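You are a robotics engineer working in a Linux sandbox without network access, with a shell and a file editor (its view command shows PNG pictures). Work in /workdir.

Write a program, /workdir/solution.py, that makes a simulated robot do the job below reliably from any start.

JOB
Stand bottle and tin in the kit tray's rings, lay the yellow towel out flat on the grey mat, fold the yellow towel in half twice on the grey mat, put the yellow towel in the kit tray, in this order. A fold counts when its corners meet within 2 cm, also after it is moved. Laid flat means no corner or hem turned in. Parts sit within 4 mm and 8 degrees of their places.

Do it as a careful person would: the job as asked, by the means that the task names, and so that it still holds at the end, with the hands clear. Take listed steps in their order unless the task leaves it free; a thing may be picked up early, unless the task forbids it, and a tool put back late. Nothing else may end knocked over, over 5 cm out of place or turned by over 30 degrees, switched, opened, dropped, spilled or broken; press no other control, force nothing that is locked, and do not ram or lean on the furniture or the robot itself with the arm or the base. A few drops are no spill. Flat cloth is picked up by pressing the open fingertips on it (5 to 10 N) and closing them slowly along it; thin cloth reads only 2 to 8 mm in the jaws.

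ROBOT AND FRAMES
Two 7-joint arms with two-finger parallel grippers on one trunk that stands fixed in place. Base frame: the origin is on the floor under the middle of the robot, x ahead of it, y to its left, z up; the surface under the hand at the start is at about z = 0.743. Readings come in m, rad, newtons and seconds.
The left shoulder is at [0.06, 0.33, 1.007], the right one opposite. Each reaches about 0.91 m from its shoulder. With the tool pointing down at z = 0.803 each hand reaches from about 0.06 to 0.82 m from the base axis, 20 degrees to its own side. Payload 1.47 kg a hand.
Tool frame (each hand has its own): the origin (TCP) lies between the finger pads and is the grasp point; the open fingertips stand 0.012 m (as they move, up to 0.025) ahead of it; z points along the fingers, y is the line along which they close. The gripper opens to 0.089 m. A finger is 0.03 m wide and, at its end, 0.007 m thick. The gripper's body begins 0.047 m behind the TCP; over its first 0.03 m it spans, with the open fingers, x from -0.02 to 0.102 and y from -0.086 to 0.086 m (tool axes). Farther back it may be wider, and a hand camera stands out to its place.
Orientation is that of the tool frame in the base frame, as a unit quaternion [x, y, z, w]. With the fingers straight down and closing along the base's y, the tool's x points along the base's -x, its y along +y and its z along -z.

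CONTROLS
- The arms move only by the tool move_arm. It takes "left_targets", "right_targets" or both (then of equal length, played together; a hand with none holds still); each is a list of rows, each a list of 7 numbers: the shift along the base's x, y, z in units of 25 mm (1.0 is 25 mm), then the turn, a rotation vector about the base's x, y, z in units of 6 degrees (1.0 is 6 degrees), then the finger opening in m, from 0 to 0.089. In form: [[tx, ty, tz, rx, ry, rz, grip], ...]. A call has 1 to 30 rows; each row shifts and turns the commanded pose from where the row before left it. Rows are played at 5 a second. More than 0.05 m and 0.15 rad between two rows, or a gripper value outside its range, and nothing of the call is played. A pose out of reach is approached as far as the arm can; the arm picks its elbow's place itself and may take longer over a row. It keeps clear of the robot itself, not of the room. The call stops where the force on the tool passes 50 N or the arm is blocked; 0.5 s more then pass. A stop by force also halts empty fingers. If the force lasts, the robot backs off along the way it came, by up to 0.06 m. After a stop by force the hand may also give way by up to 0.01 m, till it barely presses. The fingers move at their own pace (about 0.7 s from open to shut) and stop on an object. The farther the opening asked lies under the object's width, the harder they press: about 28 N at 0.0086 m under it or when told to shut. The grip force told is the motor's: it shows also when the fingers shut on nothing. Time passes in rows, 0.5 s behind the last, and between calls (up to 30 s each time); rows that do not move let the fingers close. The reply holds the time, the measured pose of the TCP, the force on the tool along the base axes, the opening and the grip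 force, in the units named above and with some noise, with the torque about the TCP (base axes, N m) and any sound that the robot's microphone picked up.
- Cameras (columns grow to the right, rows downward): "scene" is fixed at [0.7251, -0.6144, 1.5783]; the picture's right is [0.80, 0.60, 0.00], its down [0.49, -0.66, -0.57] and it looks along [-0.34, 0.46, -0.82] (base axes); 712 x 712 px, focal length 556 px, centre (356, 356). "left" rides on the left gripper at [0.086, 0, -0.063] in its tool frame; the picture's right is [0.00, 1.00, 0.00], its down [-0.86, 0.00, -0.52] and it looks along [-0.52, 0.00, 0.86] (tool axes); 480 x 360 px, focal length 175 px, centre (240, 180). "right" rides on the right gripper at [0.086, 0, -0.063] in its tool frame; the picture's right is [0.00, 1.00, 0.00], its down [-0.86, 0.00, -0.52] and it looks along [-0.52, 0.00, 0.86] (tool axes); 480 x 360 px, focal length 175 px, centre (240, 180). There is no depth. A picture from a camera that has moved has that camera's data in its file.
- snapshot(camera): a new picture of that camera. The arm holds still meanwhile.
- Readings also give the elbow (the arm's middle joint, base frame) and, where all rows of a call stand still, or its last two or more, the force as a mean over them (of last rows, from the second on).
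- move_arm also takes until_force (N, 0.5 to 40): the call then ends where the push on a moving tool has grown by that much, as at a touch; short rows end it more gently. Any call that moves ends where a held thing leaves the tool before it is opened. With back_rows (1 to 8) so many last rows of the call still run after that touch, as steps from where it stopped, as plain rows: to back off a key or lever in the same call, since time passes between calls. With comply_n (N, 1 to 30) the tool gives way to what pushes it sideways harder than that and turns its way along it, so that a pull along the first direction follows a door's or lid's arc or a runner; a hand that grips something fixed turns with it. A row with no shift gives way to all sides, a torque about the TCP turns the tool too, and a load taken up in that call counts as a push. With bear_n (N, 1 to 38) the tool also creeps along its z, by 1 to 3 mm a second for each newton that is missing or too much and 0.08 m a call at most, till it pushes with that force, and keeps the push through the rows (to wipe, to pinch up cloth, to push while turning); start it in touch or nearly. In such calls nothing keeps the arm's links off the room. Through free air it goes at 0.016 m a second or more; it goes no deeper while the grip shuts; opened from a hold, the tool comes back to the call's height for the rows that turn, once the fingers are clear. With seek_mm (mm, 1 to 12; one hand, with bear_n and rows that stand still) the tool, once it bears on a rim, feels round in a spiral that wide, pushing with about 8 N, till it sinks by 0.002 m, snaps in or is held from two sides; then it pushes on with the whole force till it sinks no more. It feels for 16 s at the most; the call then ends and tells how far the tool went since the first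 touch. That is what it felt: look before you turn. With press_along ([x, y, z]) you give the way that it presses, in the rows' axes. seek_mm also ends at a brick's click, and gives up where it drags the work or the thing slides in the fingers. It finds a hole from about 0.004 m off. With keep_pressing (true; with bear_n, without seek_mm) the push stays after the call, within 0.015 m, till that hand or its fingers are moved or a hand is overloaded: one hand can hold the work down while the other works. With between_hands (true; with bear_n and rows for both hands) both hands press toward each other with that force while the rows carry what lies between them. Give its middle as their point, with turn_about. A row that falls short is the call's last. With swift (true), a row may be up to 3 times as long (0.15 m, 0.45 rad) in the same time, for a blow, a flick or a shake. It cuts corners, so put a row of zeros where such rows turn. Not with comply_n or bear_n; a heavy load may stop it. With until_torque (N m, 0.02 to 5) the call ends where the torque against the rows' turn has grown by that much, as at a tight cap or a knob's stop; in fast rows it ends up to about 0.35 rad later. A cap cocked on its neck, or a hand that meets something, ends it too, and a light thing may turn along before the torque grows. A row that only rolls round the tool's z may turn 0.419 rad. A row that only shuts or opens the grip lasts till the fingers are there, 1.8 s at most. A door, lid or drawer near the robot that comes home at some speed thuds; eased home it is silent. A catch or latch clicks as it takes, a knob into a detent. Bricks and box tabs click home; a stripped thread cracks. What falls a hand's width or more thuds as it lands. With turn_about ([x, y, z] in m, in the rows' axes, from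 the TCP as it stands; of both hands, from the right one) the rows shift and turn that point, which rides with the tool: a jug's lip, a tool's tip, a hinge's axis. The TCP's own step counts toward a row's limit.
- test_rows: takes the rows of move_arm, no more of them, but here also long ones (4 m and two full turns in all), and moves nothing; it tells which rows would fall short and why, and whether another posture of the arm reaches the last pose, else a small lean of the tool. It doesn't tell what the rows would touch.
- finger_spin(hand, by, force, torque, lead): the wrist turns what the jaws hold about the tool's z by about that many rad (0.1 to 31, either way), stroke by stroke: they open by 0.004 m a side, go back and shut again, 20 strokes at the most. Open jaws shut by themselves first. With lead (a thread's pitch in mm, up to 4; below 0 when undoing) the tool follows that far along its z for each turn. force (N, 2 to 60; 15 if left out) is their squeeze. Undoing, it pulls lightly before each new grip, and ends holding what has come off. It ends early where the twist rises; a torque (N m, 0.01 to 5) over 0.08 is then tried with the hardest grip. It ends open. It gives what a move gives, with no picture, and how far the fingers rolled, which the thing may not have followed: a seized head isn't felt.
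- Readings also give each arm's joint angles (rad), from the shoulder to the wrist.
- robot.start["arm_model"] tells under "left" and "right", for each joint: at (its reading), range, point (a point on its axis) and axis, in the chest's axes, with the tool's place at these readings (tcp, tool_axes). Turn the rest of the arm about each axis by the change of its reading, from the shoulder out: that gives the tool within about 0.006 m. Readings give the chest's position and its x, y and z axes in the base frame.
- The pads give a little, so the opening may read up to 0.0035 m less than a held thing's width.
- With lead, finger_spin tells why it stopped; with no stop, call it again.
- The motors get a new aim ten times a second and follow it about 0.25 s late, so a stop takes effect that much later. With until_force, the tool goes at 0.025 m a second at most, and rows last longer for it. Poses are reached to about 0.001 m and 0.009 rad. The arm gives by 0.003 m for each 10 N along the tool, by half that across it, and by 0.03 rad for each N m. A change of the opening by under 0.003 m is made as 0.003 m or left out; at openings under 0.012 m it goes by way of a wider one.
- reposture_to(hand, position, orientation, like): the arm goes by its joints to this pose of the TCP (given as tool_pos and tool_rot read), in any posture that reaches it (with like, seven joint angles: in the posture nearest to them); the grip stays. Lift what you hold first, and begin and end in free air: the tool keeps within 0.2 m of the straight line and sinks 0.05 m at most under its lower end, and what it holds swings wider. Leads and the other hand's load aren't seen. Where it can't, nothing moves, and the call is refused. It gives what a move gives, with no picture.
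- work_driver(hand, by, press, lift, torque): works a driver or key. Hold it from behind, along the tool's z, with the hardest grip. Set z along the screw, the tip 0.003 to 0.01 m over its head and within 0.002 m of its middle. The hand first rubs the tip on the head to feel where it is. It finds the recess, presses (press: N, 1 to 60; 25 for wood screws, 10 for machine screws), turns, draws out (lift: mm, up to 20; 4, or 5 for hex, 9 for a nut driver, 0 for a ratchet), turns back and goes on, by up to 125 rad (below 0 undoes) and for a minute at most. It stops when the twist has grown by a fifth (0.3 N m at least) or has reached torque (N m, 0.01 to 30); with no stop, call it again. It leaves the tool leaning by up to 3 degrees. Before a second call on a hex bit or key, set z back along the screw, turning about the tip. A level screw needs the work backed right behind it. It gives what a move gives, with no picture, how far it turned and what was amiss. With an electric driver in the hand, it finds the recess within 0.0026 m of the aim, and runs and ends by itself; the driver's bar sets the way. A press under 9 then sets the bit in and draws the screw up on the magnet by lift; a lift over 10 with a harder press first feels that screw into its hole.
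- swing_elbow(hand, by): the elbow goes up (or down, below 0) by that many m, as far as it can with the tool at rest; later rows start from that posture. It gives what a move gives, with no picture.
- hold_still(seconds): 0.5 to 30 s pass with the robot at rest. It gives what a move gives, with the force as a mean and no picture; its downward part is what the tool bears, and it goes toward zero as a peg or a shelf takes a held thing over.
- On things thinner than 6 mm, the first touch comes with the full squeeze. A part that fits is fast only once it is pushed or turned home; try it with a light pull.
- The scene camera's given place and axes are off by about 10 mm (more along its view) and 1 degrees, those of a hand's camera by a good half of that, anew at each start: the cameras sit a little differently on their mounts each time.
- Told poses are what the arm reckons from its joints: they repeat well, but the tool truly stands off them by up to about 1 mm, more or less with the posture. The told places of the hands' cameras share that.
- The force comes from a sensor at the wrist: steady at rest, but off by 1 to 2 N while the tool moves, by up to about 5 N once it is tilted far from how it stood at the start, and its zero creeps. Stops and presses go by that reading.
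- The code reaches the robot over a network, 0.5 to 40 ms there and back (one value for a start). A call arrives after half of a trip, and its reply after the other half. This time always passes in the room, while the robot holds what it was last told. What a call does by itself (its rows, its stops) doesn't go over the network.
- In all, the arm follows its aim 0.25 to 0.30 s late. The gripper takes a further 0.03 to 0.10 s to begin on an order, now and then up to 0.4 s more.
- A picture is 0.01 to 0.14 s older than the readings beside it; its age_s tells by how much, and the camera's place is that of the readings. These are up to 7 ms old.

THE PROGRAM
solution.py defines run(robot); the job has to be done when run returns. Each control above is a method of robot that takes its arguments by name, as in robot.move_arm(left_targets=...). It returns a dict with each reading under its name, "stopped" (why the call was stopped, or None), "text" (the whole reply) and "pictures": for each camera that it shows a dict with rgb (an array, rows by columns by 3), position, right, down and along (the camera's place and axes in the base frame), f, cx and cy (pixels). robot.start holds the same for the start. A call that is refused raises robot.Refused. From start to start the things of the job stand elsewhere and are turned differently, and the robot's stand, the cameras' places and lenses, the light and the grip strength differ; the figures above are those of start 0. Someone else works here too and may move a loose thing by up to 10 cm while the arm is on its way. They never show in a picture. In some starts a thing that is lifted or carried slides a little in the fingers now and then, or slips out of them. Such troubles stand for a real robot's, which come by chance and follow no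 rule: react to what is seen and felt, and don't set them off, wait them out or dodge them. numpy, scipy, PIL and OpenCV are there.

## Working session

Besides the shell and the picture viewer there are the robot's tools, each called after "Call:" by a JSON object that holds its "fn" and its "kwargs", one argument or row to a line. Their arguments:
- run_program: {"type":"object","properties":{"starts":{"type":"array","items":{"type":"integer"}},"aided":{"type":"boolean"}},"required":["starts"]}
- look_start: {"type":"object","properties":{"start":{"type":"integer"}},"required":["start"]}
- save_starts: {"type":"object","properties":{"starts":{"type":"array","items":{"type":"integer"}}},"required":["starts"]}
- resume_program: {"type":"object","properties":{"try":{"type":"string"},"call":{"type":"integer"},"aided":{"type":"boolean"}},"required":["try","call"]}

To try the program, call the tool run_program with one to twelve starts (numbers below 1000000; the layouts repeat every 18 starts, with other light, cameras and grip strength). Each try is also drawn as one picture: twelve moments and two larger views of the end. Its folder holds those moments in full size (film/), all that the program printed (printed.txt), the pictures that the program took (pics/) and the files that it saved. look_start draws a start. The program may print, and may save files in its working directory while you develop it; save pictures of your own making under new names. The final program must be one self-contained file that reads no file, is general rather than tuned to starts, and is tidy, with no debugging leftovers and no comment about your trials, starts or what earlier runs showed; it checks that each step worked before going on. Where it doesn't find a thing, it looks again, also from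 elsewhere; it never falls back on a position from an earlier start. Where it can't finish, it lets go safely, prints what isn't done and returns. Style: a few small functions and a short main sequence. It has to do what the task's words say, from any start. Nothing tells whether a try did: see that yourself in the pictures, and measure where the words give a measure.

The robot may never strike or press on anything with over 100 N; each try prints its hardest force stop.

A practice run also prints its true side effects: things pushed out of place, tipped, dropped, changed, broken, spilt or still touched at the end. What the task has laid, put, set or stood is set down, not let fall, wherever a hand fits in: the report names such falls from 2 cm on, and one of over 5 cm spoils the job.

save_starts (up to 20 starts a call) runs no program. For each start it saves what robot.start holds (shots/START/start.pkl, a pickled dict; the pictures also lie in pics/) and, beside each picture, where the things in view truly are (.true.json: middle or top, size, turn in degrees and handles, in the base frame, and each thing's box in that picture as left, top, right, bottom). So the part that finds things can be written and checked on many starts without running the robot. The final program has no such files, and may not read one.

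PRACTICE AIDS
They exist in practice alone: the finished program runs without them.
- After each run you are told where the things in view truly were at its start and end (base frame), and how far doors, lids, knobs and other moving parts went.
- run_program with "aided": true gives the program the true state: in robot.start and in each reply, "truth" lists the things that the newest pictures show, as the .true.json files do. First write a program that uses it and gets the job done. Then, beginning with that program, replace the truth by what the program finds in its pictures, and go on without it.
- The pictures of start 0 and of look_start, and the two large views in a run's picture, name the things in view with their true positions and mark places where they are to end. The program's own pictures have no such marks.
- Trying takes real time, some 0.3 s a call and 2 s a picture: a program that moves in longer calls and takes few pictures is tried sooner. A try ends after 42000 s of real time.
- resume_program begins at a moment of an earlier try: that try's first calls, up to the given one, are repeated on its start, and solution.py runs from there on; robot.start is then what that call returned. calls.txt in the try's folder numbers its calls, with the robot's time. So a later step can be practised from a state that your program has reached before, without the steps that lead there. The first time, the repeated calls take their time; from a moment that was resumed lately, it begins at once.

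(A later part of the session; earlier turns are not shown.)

View /tmp/b.png

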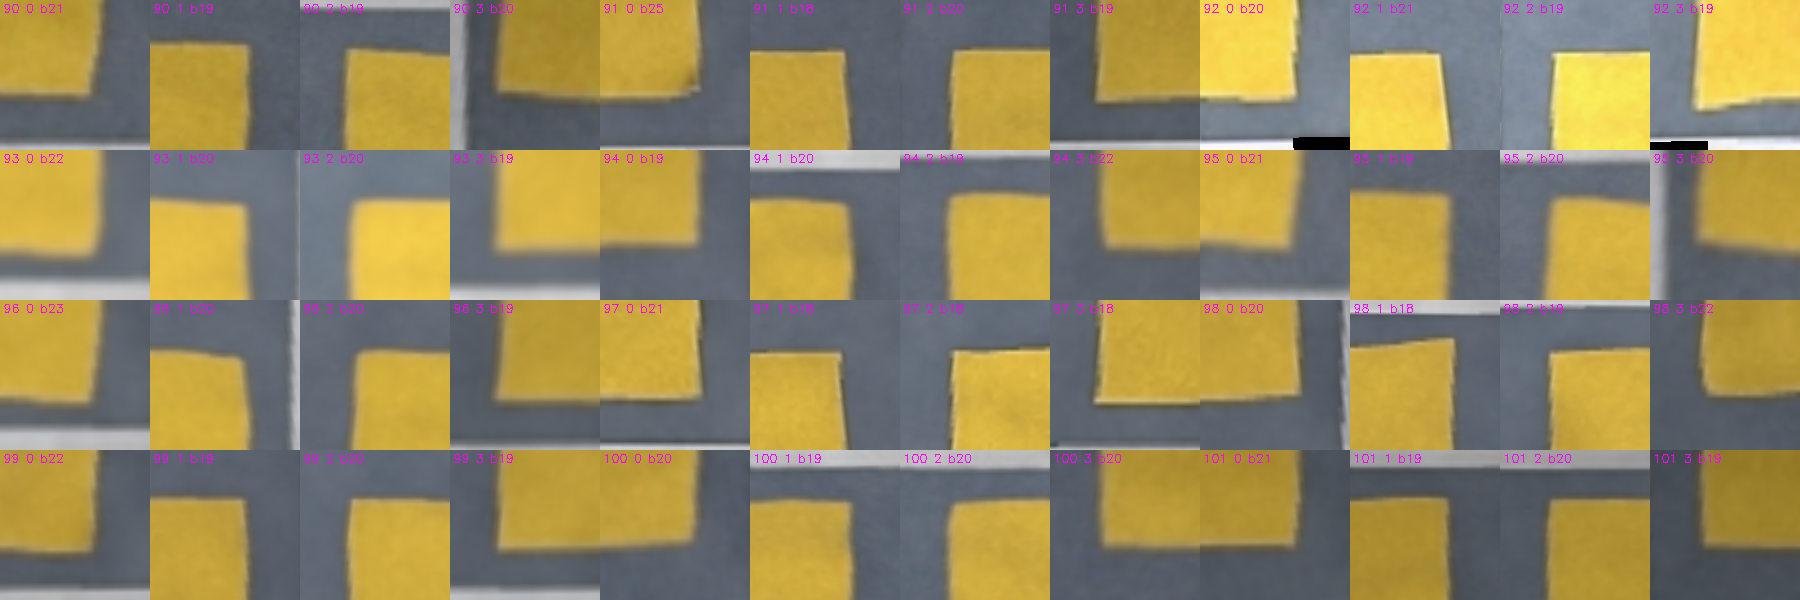

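View /tmp/a.png

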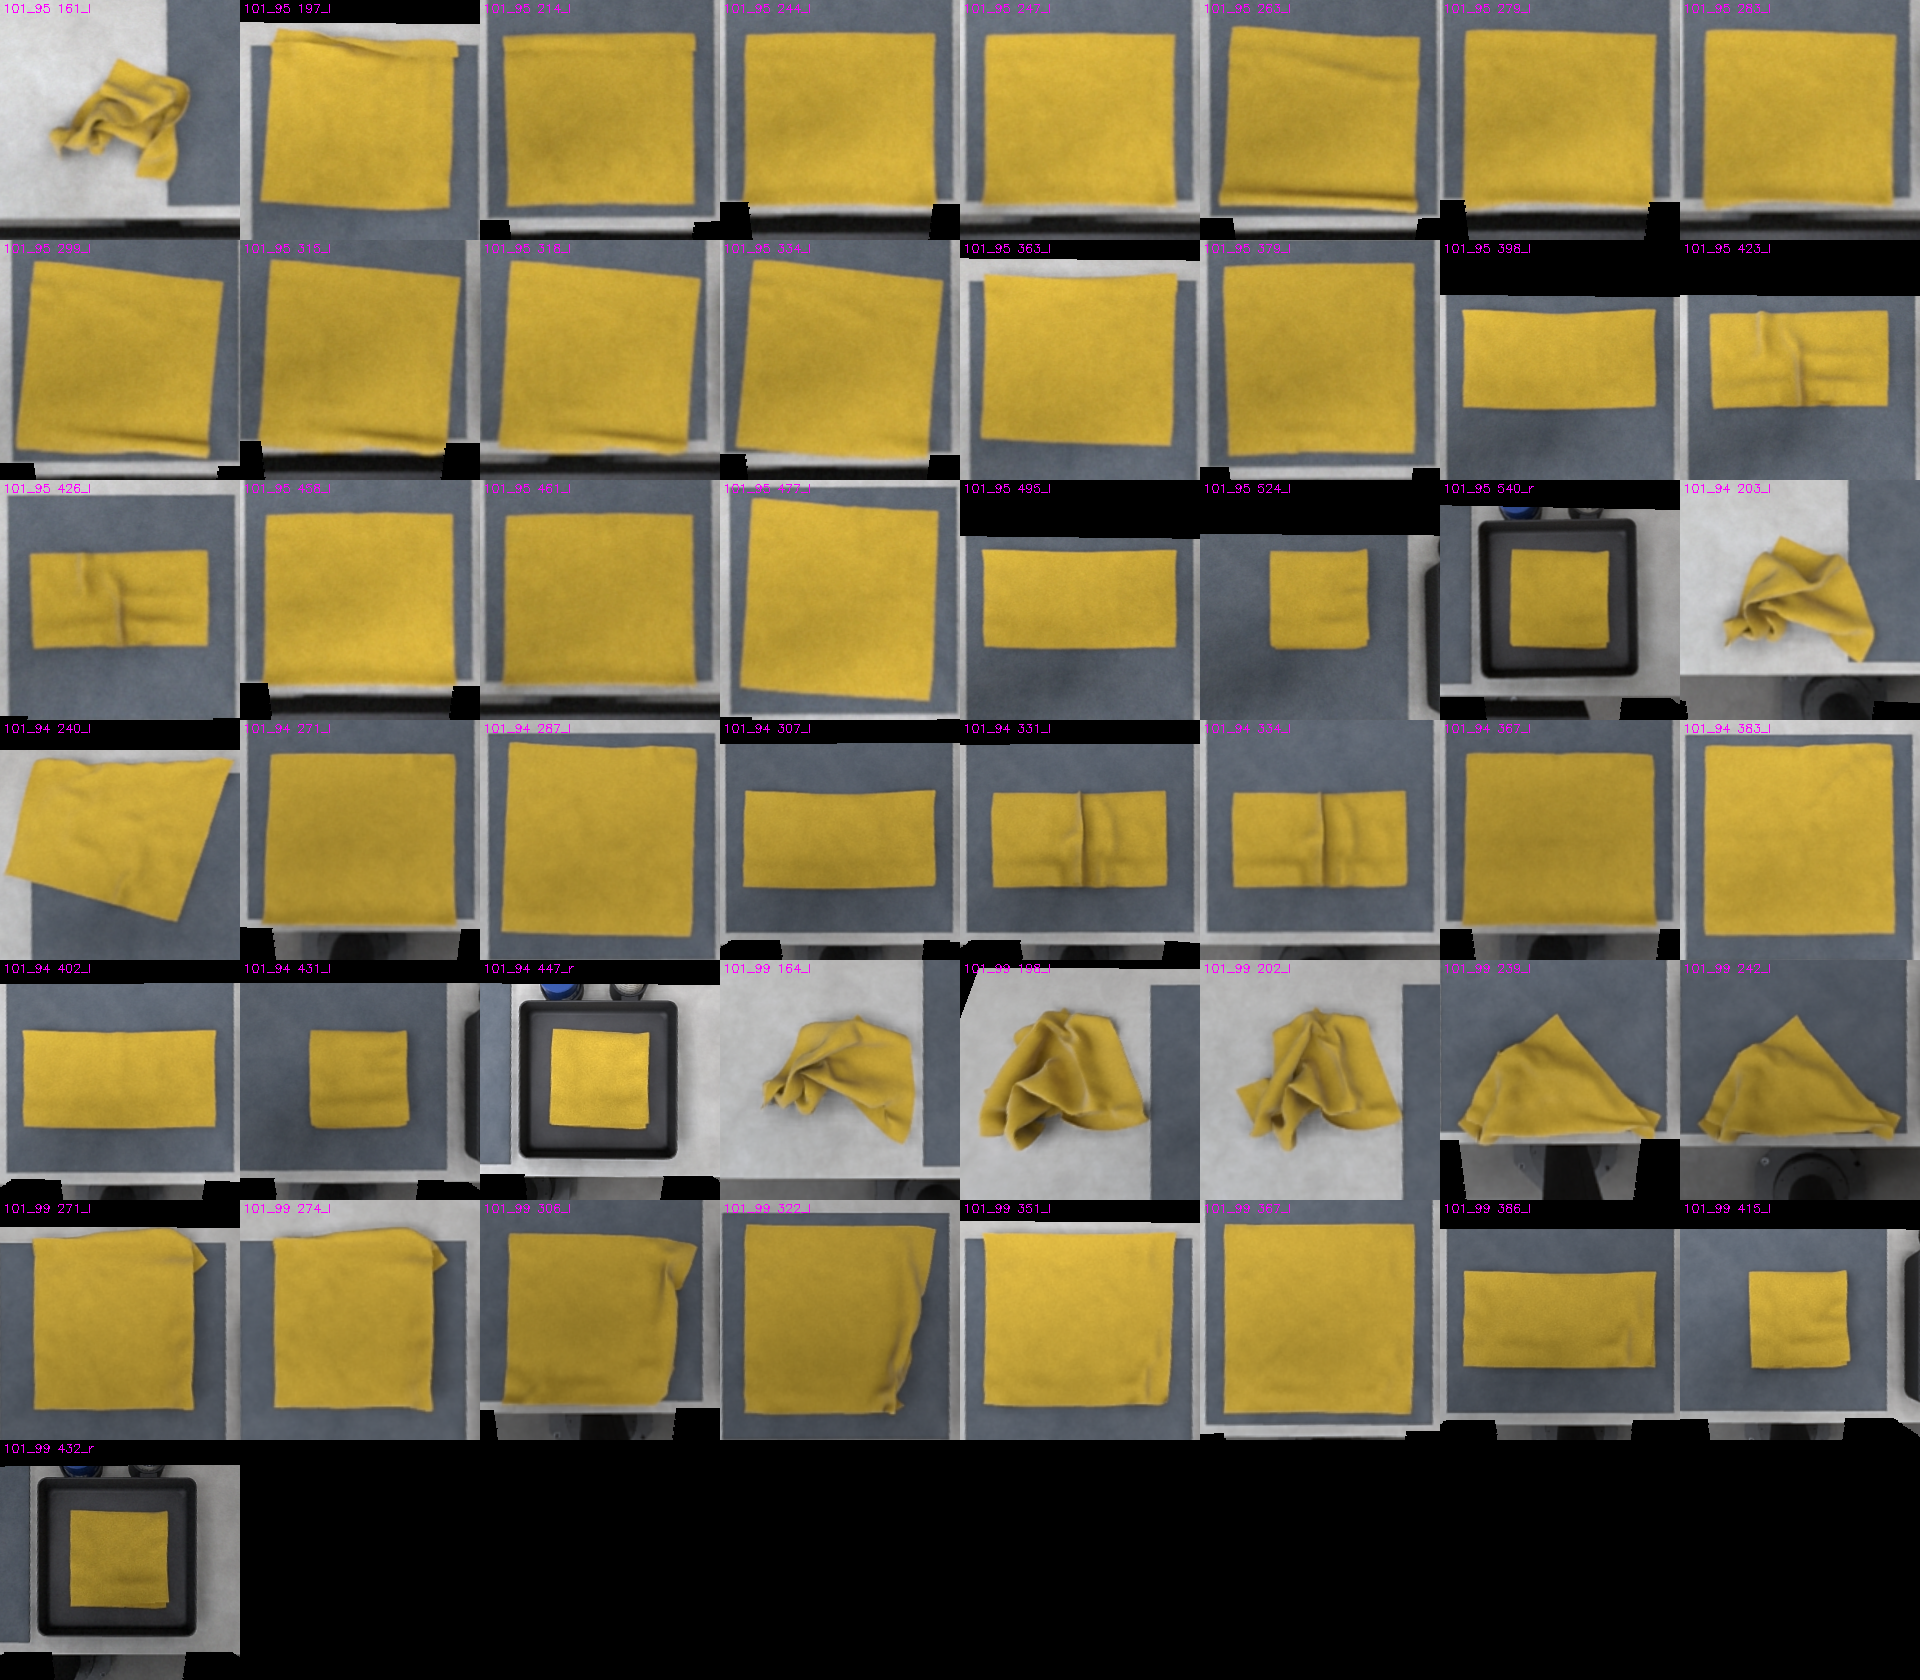

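```bash
cd /workdir; cmp solution.py sol_101.py && echo same; wc -l solution.py; ls; ls tries 2>/dev/null | tail -15
```

```text
same
1232 solution.py
__pycache__
dev
pics
runs
shots
sol_073.py
sol_088.py
sol_094.py
sol_099.py
sol_100.py
sol_101.py
solution.py
src
src_071
src_073
src_087
src_094
src_099
src_100
src_101
start0
```

```bash
cd /workdir; sed -n 1,420p solution.py
```

```text
"""Packs a polishing kit: bottle and tin go into the tray's rings, then the towel is spread,
folded twice on the mat and laid in the tray. Lengths are in m, angles in degrees."""
import re
from collections import namedtuple

import cv2
import numpy as np
from scipy import ndimage
from scipy.optimize import least_squares
from scipy.spatial import KDTree
from scipy.spatial.transform import Rotation
from scipy.stats import siegelslopes

HANDS = ("left", "right")
SIDE, OTHER = {"left": 1, "right": -1}, {"left": "right", "right": "left"}
SHOULDER = {"left": np.array([0.06, 0.33, 1.007]), "right": np.array([0.06, -0.33, 1.007])}
DOWN = Rotation.from_quat([0, 1, 0, 0])
OPEN, TIP = 0.089, 0.0245           # widest opening; fingertips ahead of the TCP when nearly shut
UPRIGHT = 0.71                      # how far from its shoulder a hand reaches the table without leaning
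TABLE_Z, MAT_Z, MAT_SIZE = 0.740, 0.743, 0.36
TABLE_EDGE = -0.195                 # the table's near edge, from the mat's middle
TRAY_Z, WALL_Z, TRAY_SIZE = 0.744, 0.775, 0.225
CLEAR_Z = 0.790                     # a height at which things pass over the tray and its rings
PATIENCE = 1800                     # seconds after which the towel is not spread out again


class Trouble(Exception):
    """A step that could not be completed."""


# ---------------------------------------------------------------- moving

def turned(yaw, pitch=0.0, roll=0.0):
    """Tool orientation. At yaw 0 the camera is on the robot's side of the fingers;
    a pitch below 0 swings the fingertips toward the camera's side."""
    return Rotation.from_euler("ZYX", [yaw, -pitch, roll], degrees=True) * DOWN


def pose(at=None, yaw=None, pitch=None, roll=None, grip=None):
    """A waypoint [x, y, z, yaw, pitch, roll, grip]; what is left out stays as it was."""
    return np.array([*([None] * 3 if at is None else at), yaw, pitch, roll, grip], float)


def heading(angle):
    return np.array([np.cos(np.radians(angle)), np.sin(np.radians(angle))])


def bearing(vector):
    return np.degrees(np.arctan2(vector[1], vector[0]))


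def unit(vector):
    return np.asarray(vector) / np.linalg.norm(vector)


def nearest_turn(angle, to, period=360):
    return to + (angle - to + period / 2) % period - period / 2


def reaches(hand, point, rot):
    """Whether the wrist is within the arm's reach when the fingertips are at that point."""
    x, y, z = point - rot.apply([0, 0, 0.2715]) - SHOULDER[hand]
    return np.hypot(np.hypot(x, y) - 0.076, z) < 0.63


class Rig:
    """The two arms and their cameras."""

    def __init__(self, robot):
        self.robot, self.now = robot, robot.start
        self.grip = {h: OPEN for h in HANDS}
        self.camera = {h: Camera(robot.start["pictures"][h], self.pos(h), self.rot(h)) for h in HANDS}

    def pos(self, hand):
        return np.array(self.now[hand + "_tool_pos"], float)

    def rot(self, hand):
        return Rotation.from_quat(self.now[hand + "_tool_rot"])

    def gap(self, hand):
        return self.now[hand + "_finger_gap"]

    def force(self, hand):
        return np.array(self.now[hand + "_wrist_force"], float)

    def state(self, hand):
        yaw, pitch, roll = (self.rot(hand) * DOWN.inv()).as_euler("ZYX", degrees=True)
        return pose(self.pos(hand), yaw, -pitch, roll, self.grip[hand])

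    def rows(self, ways, step, turn):
        """Cuts each hand's waypoints into the rows of move_arm; also gives the pose after each row."""
        last = {h: self.state(h) for h in ways}
        rows, poses = {h: [] for h in ways}, {h: [] for h in ways}
        for points in zip(*ways.values()):
            goal = {h: np.where(np.isnan(p), last[h], p) for h, p in zip(ways, points)}
            for h in ways:
                goal[h][3] = nearest_turn(goal[h][3], last[h][3])
            count = max(max(np.linalg.norm((goal[h] - last[h])[:3]) / step,
                            np.linalg.norm((goal[h] - last[h])[3:6]) / turn, 1) for h in ways)
            for h in ways:
                line = np.linspace(last[h], goal[h], int(np.ceil(count)) + 1)
                line[:, 6] = goal[h][6]
                for a, b in zip(line, line[1:]):
                    spin = (turned(*b[3:6]) * turned(*a[3:6]).inv()).as_rotvec(degrees=True)
                    rows[h].append(np.r_[(b - a)[:3] / 0.025, spin / 6, b[6]].tolist())
                    poses[h].append(b)
            last = goal
        return rows, poses

    def move(self, ways, step=0.04, turn=7.5, **options):
        """Moves the hands together through their waypoints; True if they arrive.
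        Cloth that only settles in shut jaws is reported as lost, so that such a report does not end the move."""
        rows, poses = self.rows(ways, step, turn)
        goal = {h: poses[h][-1] for h in ways}
        for _ in range(6):
            self.now = self.robot.move_arm(**{h + "_targets": rows[h][:30] for h in ways}, **options)
            stopped = self.now["stopped"] or ""
            row = re.search(r"row (\d+)", stopped)
            done = min(int(row[1]) if row else 30, *map(len, rows.values()))
            self.grip.update({h: poses[h][done - 1][6] for h in ways})
            if stopped and not ("left the tool" in stopped and max(self.grip[h] for h in ways) < 0.03):
                return False
            rows, poses = self.rows({h: poses[h][done:] for h in ways}, step * 1.2, turn * 1.1)
            if not any(rows.values()):
                break
        return all(np.linalg.norm(self.pos(h) - goal[h][:3]) < 0.012 for h in ways)

    def go(self, hand, *points, **options):
        return self.move({hand: points}, **options)

    def fly(self, hand, goal):
        """Goes through free air by the joints, into the plain elbow-up posture."""
        goal = np.where(np.isnan(goal), self.state(hand), goal)
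        side, out = SIDE[hand], bearing(goal[:3] - SHOULDER[hand])
        goal[3] = nearest_turn(goal[3], out + 180 * side)
        like = np.radians([-side * out, 0, 0, 120, 0, 60, side * (goal[3] - out) - 180])
        try:
            self.now = self.robot.reposture_to(hand=hand, position=goal[:3].tolist(), like=like.tolist(),
                                               orientation=turned(*goal[3:6]).as_quat().tolist())
        except self.robot.Refused:
            pass                    # the rows below take the hand there instead
        return self.go(hand, goal)

    def fly_both(self, goals):
        """The hand that is over the middle of the table goes first, so that it is out of the other's way."""
        for hand in sorted(goals, key=lambda h: SIDE[h] * self.pos(h)[1]):
            self.fly(hand, goals[hand])

    def look(self, hand):
        return View(self.robot.snapshot(camera=hand)["pictures"][hand], self.camera[hand])

    def eye_pose(self, hand, eye, yaw, pitch):
        """The waypoint that brings the hand's camera to a place."""
        return pose(np.asarray(eye) - turned(yaw, pitch).apply(self.camera[hand].mount), yaw, pitch, 0, OPEN)

    def look_from(self, hand, eye, pitch=-12.0):
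        self.fly(hand, self.eye_pose(hand, eye, 180 * SIDE[hand], pitch))
        return self.look(hand)

    def rise(self, hand, z=0.96):
        if self.pos(hand)[2] < z - 0.01:
            self.go(hand, pose([None, None, z]))

    def park(self, hand):
        aside = [0.45, 0.5 * SIDE[hand], 1.05]
        if np.linalg.norm(self.pos(hand) - aside) > 0.01:
            self.rise(hand)
            self.fly(hand, pose(aside, 180 * SIDE[hand], 0, 0, OPEN))


# ---------------------------------------------------------------- seeing

class Camera:
    """A hand's camera: its place on the tool, the error of its told pose, and what the open fingers hide."""

    def __init__(self, picture, tcp, rot):
        self.mount = rot.inv().apply(picture["position"] - tcp)
        self.error, self.tint = np.zeros(6), np.ones(3, np.float32)
        self.clear = np.ones(np.shape(picture["rgb"])[:2], np.uint8)
        self.view = View(picture, self)
        self.finger_ends = tcp + rot.apply([[0.0125, y, 0.012] for y in (-0.0504, 0.0504)])
        finger = np.array([[x, y, z] for x in (-0.02, 0.02) for y, z in
                           ((0.036, 0.02), (0.060, 0.02), (0.072, -0.03), (0.03, -0.06), (0.09, -0.06))])
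        body = np.array([[x, y, z] for x in (-0.02, 0.036) for y in (-0.09, 0.09) for z in (-0.047, -0.08)])
        for part in (finger, finger * [1, -1, 1], body):
            pixels = self.view.pixels(tcp + rot.apply(part)).clip(-5000, 5000)
            cv2.fillConvexPoly(self.clear, cv2.convexHull(pixels.astype(np.int32)), 0)


class View:
    """One picture. The told camera pose is corrected by a shift and a turn in the camera's axes."""

    def __init__(self, picture, camera):
        self.picture, self.camera = picture, camera
        self.told = np.array([picture[k] for k in ("right", "down", "along")], float).T
        self.f, self.centre = picture["f"], np.array([picture["cx"], picture["cy"]]) - 0.5

    @property
    def rgb(self):
        return np.asarray(self.picture["rgb"], np.float32) / self.camera.tint

    @property
    def eye(self):
        return self.picture["position"] + self.told @ self.camera.error[:3]

    @property
    def axes(self):
        return self.told @ Rotation.from_rotvec(self.camera.error[3:]).as_matrix()

    def pixels(self, points):
        local = (np.asarray(points) - self.eye) @ self.axes
        return local[..., :2] / np.maximum(local[..., 2:], 1e-6) * self.f + self.centre

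    def rays(self, pixels):
        flat = (np.asarray(pixels, float) - self.centre) / self.f
        return np.concatenate([flat, np.ones_like(flat[..., :1])], -1) @ self.axes.T

    def ground(self, pixels, z):
        """Where the rays of these pixels meet the level z."""
        rays = self.rays(pixels)
        return (self.eye + rays * (z - self.eye[2]) / rays[..., 2:])[..., :2]

    def colours(self, xy, z):
        """The colours seen at a 2-d array of places on the level z; NaN where they are out of sight."""
        pixels = self.pixels(at_height(xy, z)).clip(-9, 9999).astype(np.float32)
        image = np.where(self.camera.clear[..., None] > 0, self.rgb, np.float32("nan"))
        return cv2.remap(image, pixels, None, cv2.INTER_LINEAR, borderValue=(np.nan,) * 3)


class Plan:
    """A square grid on the table, in which pictures are redrawn as seen from straight above."""

    def __init__(self, centre, size, cell):
        self.xy = np.asarray(centre) - size / 2 + np.moveaxis(np.indices((int(size / cell),) * 2), 0, -1) * cell

    def parts(self, mask):
        """The places of each connected part of a mask, the largest first."""
        labels, count = ndimage.label(mask)
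        order = np.argsort(-np.bincount(labels.ravel(), minlength=count + 1)[1:])
        return [self.xy[labels == 1 + i] for i in order[:8]]


def at_height(xy, z):
    xy = np.asarray(xy, float)
    return np.concatenate([xy, np.zeros_like(xy[..., :1]) + z], -1)


def across(vector):
    return np.stack([-vector[..., 1], vector[..., 0]], -1)


def table_colour(colours):
    """The colour of the table, which is the brightest large grey surface."""
    seen = colours[np.isfinite(colours[..., 0])]
    grey = seen[seen.min(1) > 0.65 * seen.max(1)]
    level = grey.sum(1)
    low, high = np.percentile(level, [80, 95])
    return grey[(level >= low) & (level <= high)].mean(0)


def darkness(colours):
    return -colours.mean(-1)


def redness(colours):
    r, g, b = np.moveaxis(colours, -1, 0)
    return r - g - 2 * np.maximum(g - b, 0)


def blueness(colours):
    return 1.6 * (colours[..., 2] - colours[..., 1])


def yellowness(colours):
    return colours[..., :2].min(-1) - colours[..., 2]


def has(tone, colours):
    return tone(colours) > 0.11 * (colours.sum(-1) + 60)


def edges(view, places, outward, z, reach, tone):
    """How far outside each place on an outline the tone falls off; NaN where there is no clear edge."""
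    offsets = np.linspace(-1, 1, 41) * (reach + 0.003)
    colours = view.colours(places[:, None] + offsets[:, None] * outward[:, None], z)
    fall = -np.gradient(ndimage.gaussian_filter1d(tone(colours), 1.0, axis=1), axis=1)
    fall = np.nan_to_num(fall * np.isfinite(fall).all(1, keepdims=True))
    peak = fall.max(1)
    weight = np.maximum(fall - 0.5 * peak[:, None], 0) * (abs(offsets - offsets[fall.argmax(1), None]) < 0.006)
    clear = peak > 0.4 * np.percentile(peak, 90)
    if tone is not yellowness:
        clear &= ~has(yellowness, colours).any(1)
    return np.where(clear, weight @ offsets / (weight.sum(1) + 1e-9), np.nan)


def find_mat(views):
    """The mat's rough middle and turn, as [x, y, angle]; takes the cameras' colour cast from the table."""
    plan = Plan([0.55, 0.0], 1.2, 0.004)
    mask = np.zeros(plan.xy.shape[:2], bool)
    for view in views:
        colours = view.colours(plan.xy, MAT_Z)
        table = table_colour(colours)
        view.camera.tint *= table / table.mean()
        r, g, b = np.moveaxis(colours / table, -1, 0)
        mask |= ndimage.binary_opening((g > 0.25) & (g < 0.7) & (b > 1.15 * r) & (b < 1.7 * r), iterations=3)
    for part in plan.parts(mask):
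        centre, size, angle = cv2.minAreaRect(part.astype(np.float32))
        if np.abs(np.array(size) - MAT_SIZE).max() < 0.05:
            return np.array([*centre, nearest_turn(angle, 0, 90)])
    return None


def find_finger_ends(camera, views):
    """The pixels at the ends of the two open fingers, which are dark in all of the camera's pictures."""
    light, ends = np.max([view.rgb.mean(-1) for view in views if view.camera is camera], 0), []
    for left, top in camera.view.pixels(camera.finger_ends).astype(int) - 40:
        window = light[top:top + 90, left:left + 80]
        dark = window < (np.percentile(window[-10:], 10) + np.median(window[:10])) / 2
        parts = ndimage.label(ndimage.binary_opening(dark))[0]
        rows, columns = np.nonzero(parts == np.bincount(parts[-1], minlength=2)[1:].argmax() + 1)
        ends.append([left + columns[rows < rows[3] + 5].mean(), top + rows[3] - 0.5])
    return np.array(ends)


def calibrate(views, mat):
    """Fits the mat's place and the cameras' errors to the mat's edges and the fingers' ends; gives the mat's place."""
    cameras = list(dict.fromkeys(view.camera for view in views))
    ends = [find_finger_ends(camera, views) for camera in cameras]
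    likely = np.tile([0.006] * 3 + [0.01] * 3, len(cameras))

    def misfit(guess, seen):
        for camera, error in zip(cameras, guess[3:].reshape(-1, 6)):
            camera.error = error
        gaps = [(view.ground(pixels, MAT_Z) - guess[:2]) @ heading(guess[2] + side) - MAT_SIZE / 2
                for view, side, pixels in seen]
        misses = [camera.view.pixels(camera.finger_ends) - pixels for camera, pixels in zip(cameras, ends)]
        return np.concatenate([*gaps, 0.0003 * np.repeat(misses, 60), 0.0005 * guess[3:] / likely]) * 1000

    guess = np.concatenate([mat, *[camera.error for camera in cameras]])
    for reach in (0.025, 0.010, 0.004):
        seen = []
        for side in (0, 90, 180, 270):
            out = heading(guess[2] + side)
            places = guess[:2] + MAT_SIZE * (out / 2 + np.linspace(-0.45, 0.45, 25)[:, None] * across(out))
            for view in views:
                if (view.eye[:2] - guess[:2]) @ out < MAT_SIZE / 2:
                    found = places + edges(view, places, out[None], MAT_Z, reach, darkness)[:, None] * out
                    seen.append((view, side, view.pixels(at_height(found[np.isfinite(found[:, 0])], MAT_Z))))
        guess = least_squares(misfit, guess, args=(seen,), loss="cauchy", f_scale=reach * 150,
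                              x_scale=np.r_[0.01, 0.01, 1, likely]).x
    if np.median(np.abs(misfit(guess, seen))) > 1.0:
        raise Trouble("the mat's edges do not agree between the pictures")
    return guess[:3]


def find_tray(view):
    """The tray's middle and turn, as [x, y, angle]; or None."""
    plan = Plan(view.eye[:2], 0.7, 0.002)
    colours = view.colours(plan.xy, WALL_Z)
    shade = colours / table_colour(colours)
    dark = (shade.mean(-1) < 0.5) & (shade[..., 2] - shade[..., 0] < 0.07)
    dark = ndimage.binary_fill_holes(ndimage.binary_opening(dark, iterations=2))
    for body in plan.parts(cv2.morphologyEx(np.uint8(dark), cv2.MORPH_OPEN, np.ones((45, 45)))):
        centre, size, angle = cv2.minAreaRect(body.astype(np.float32))
        if np.abs(np.array(size) - TRAY_SIZE).max() < 0.02:
            return np.array([*centre, nearest_turn(angle, 0, 90)])
    return None


def find_ring(view, thing, place):
    """Fits a thing's ring to the dark edges near a place. Gives its middle, or None."""
    spokes = heading(np.arange(0, 360, 6)).T
    shape = np.concatenate([at_height(thing.ring_radius * spokes, z) for z in (TABLE_Z, thing.rim)])
    level = shape[:, 2].mean()
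    for reach in (0.012, 0.005, 0.002):
        cast = view.ground(view.pixels(shape + [*place, 0]), level)
        offsets = edges(view, cast[np.argmax(spokes @ cast.T, 1)], spokes, level, reach, darkness) * 1000
        found = np.isfinite(offsets)
        if found.sum() < 20:
            return None
        fit = least_squares(lambda shift: spokes[found] @ shift - offsets[found], np.zeros(2),
                            loss="cauchy", f_scale=reach * 200)
        place = place + fit.x / 1000
    return place if np.sum(np.abs(fit.fun) < 1.0) > 0.3 * len(spokes) else None


def patches(view, table, thing, level):
    """The middles of the patches of a thing's colour on the table, the largest first, if they lie at that level."""
    plan = Plan(view.eye[:2], 0.8, 0.001)
    mask = ndimage.binary_closing(has(thing.tone, view.colours(plan.xy, level)), iterations=2)
    boxes = [cv2.minAreaRect(np.float32(part)) for part in plan.parts(mask) if len(part) > thing.patch]
    return [np.array(centre) for centre, size, _ in boxes if max(size) < 2.2 * thing.width
            and table.local(view.ground(view.pixels([*centre, level]), TABLE_Z))[0] > TABLE_EDGE]


def find_thing(view, table, thing):
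    """Where a thing is, or None; exact if it stands straight under the camera."""
    return next(iter(patches(view, table, thing, MAT_Z + thing.top)), None)


def bottle_lying(view, table, place):
    """From above, a lying bottle shows both red ends. Gives the place to hold it and the way to its cap, or None."""
    level = MAT_Z + BOTTLE.width * 0.6
    ends = patches(view, table, BOTTLE, level)[:2]
    if len(ends) < 2 or not 0.05 < np.linalg.norm(ends[0] - ends[1]) < 0.11:
        return None
    label = blueness(view.colours(np.linspace(*ends, 20)[None], level + 0.015))[0]
    foot, shoulder = ends if np.nanmean(label[10:]) > np.nanmean(label[:10]) else ends[::-1]
    return shoulder - 0.018 * unit(shoulder - foot), unit(shoulder - foot)


def tin_lying(view, table, place):
    """From above, a lying tin is oblong, with a seam near its lid and letters near its foot. Gives the place to hold
    it and the way to its lid, or None. A round one without letters is upside down; any way turns it onto its side."""
    plan = Plan(place, 0.09, 0.001)
    blue = has(blueness, view.colours(plan.xy, MAT_Z + TIN.top))
    body = ndimage.binary_fill_holes(blue)
    _, size, angle = cv2.minAreaRect(np.float32(plan.xy[ndimage.binary_opening(body, iterations=3)]))
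    if min(size) > 0.0495:
        return None if np.sum(body & ~blue) > 90 else (place, heading(-90))
```

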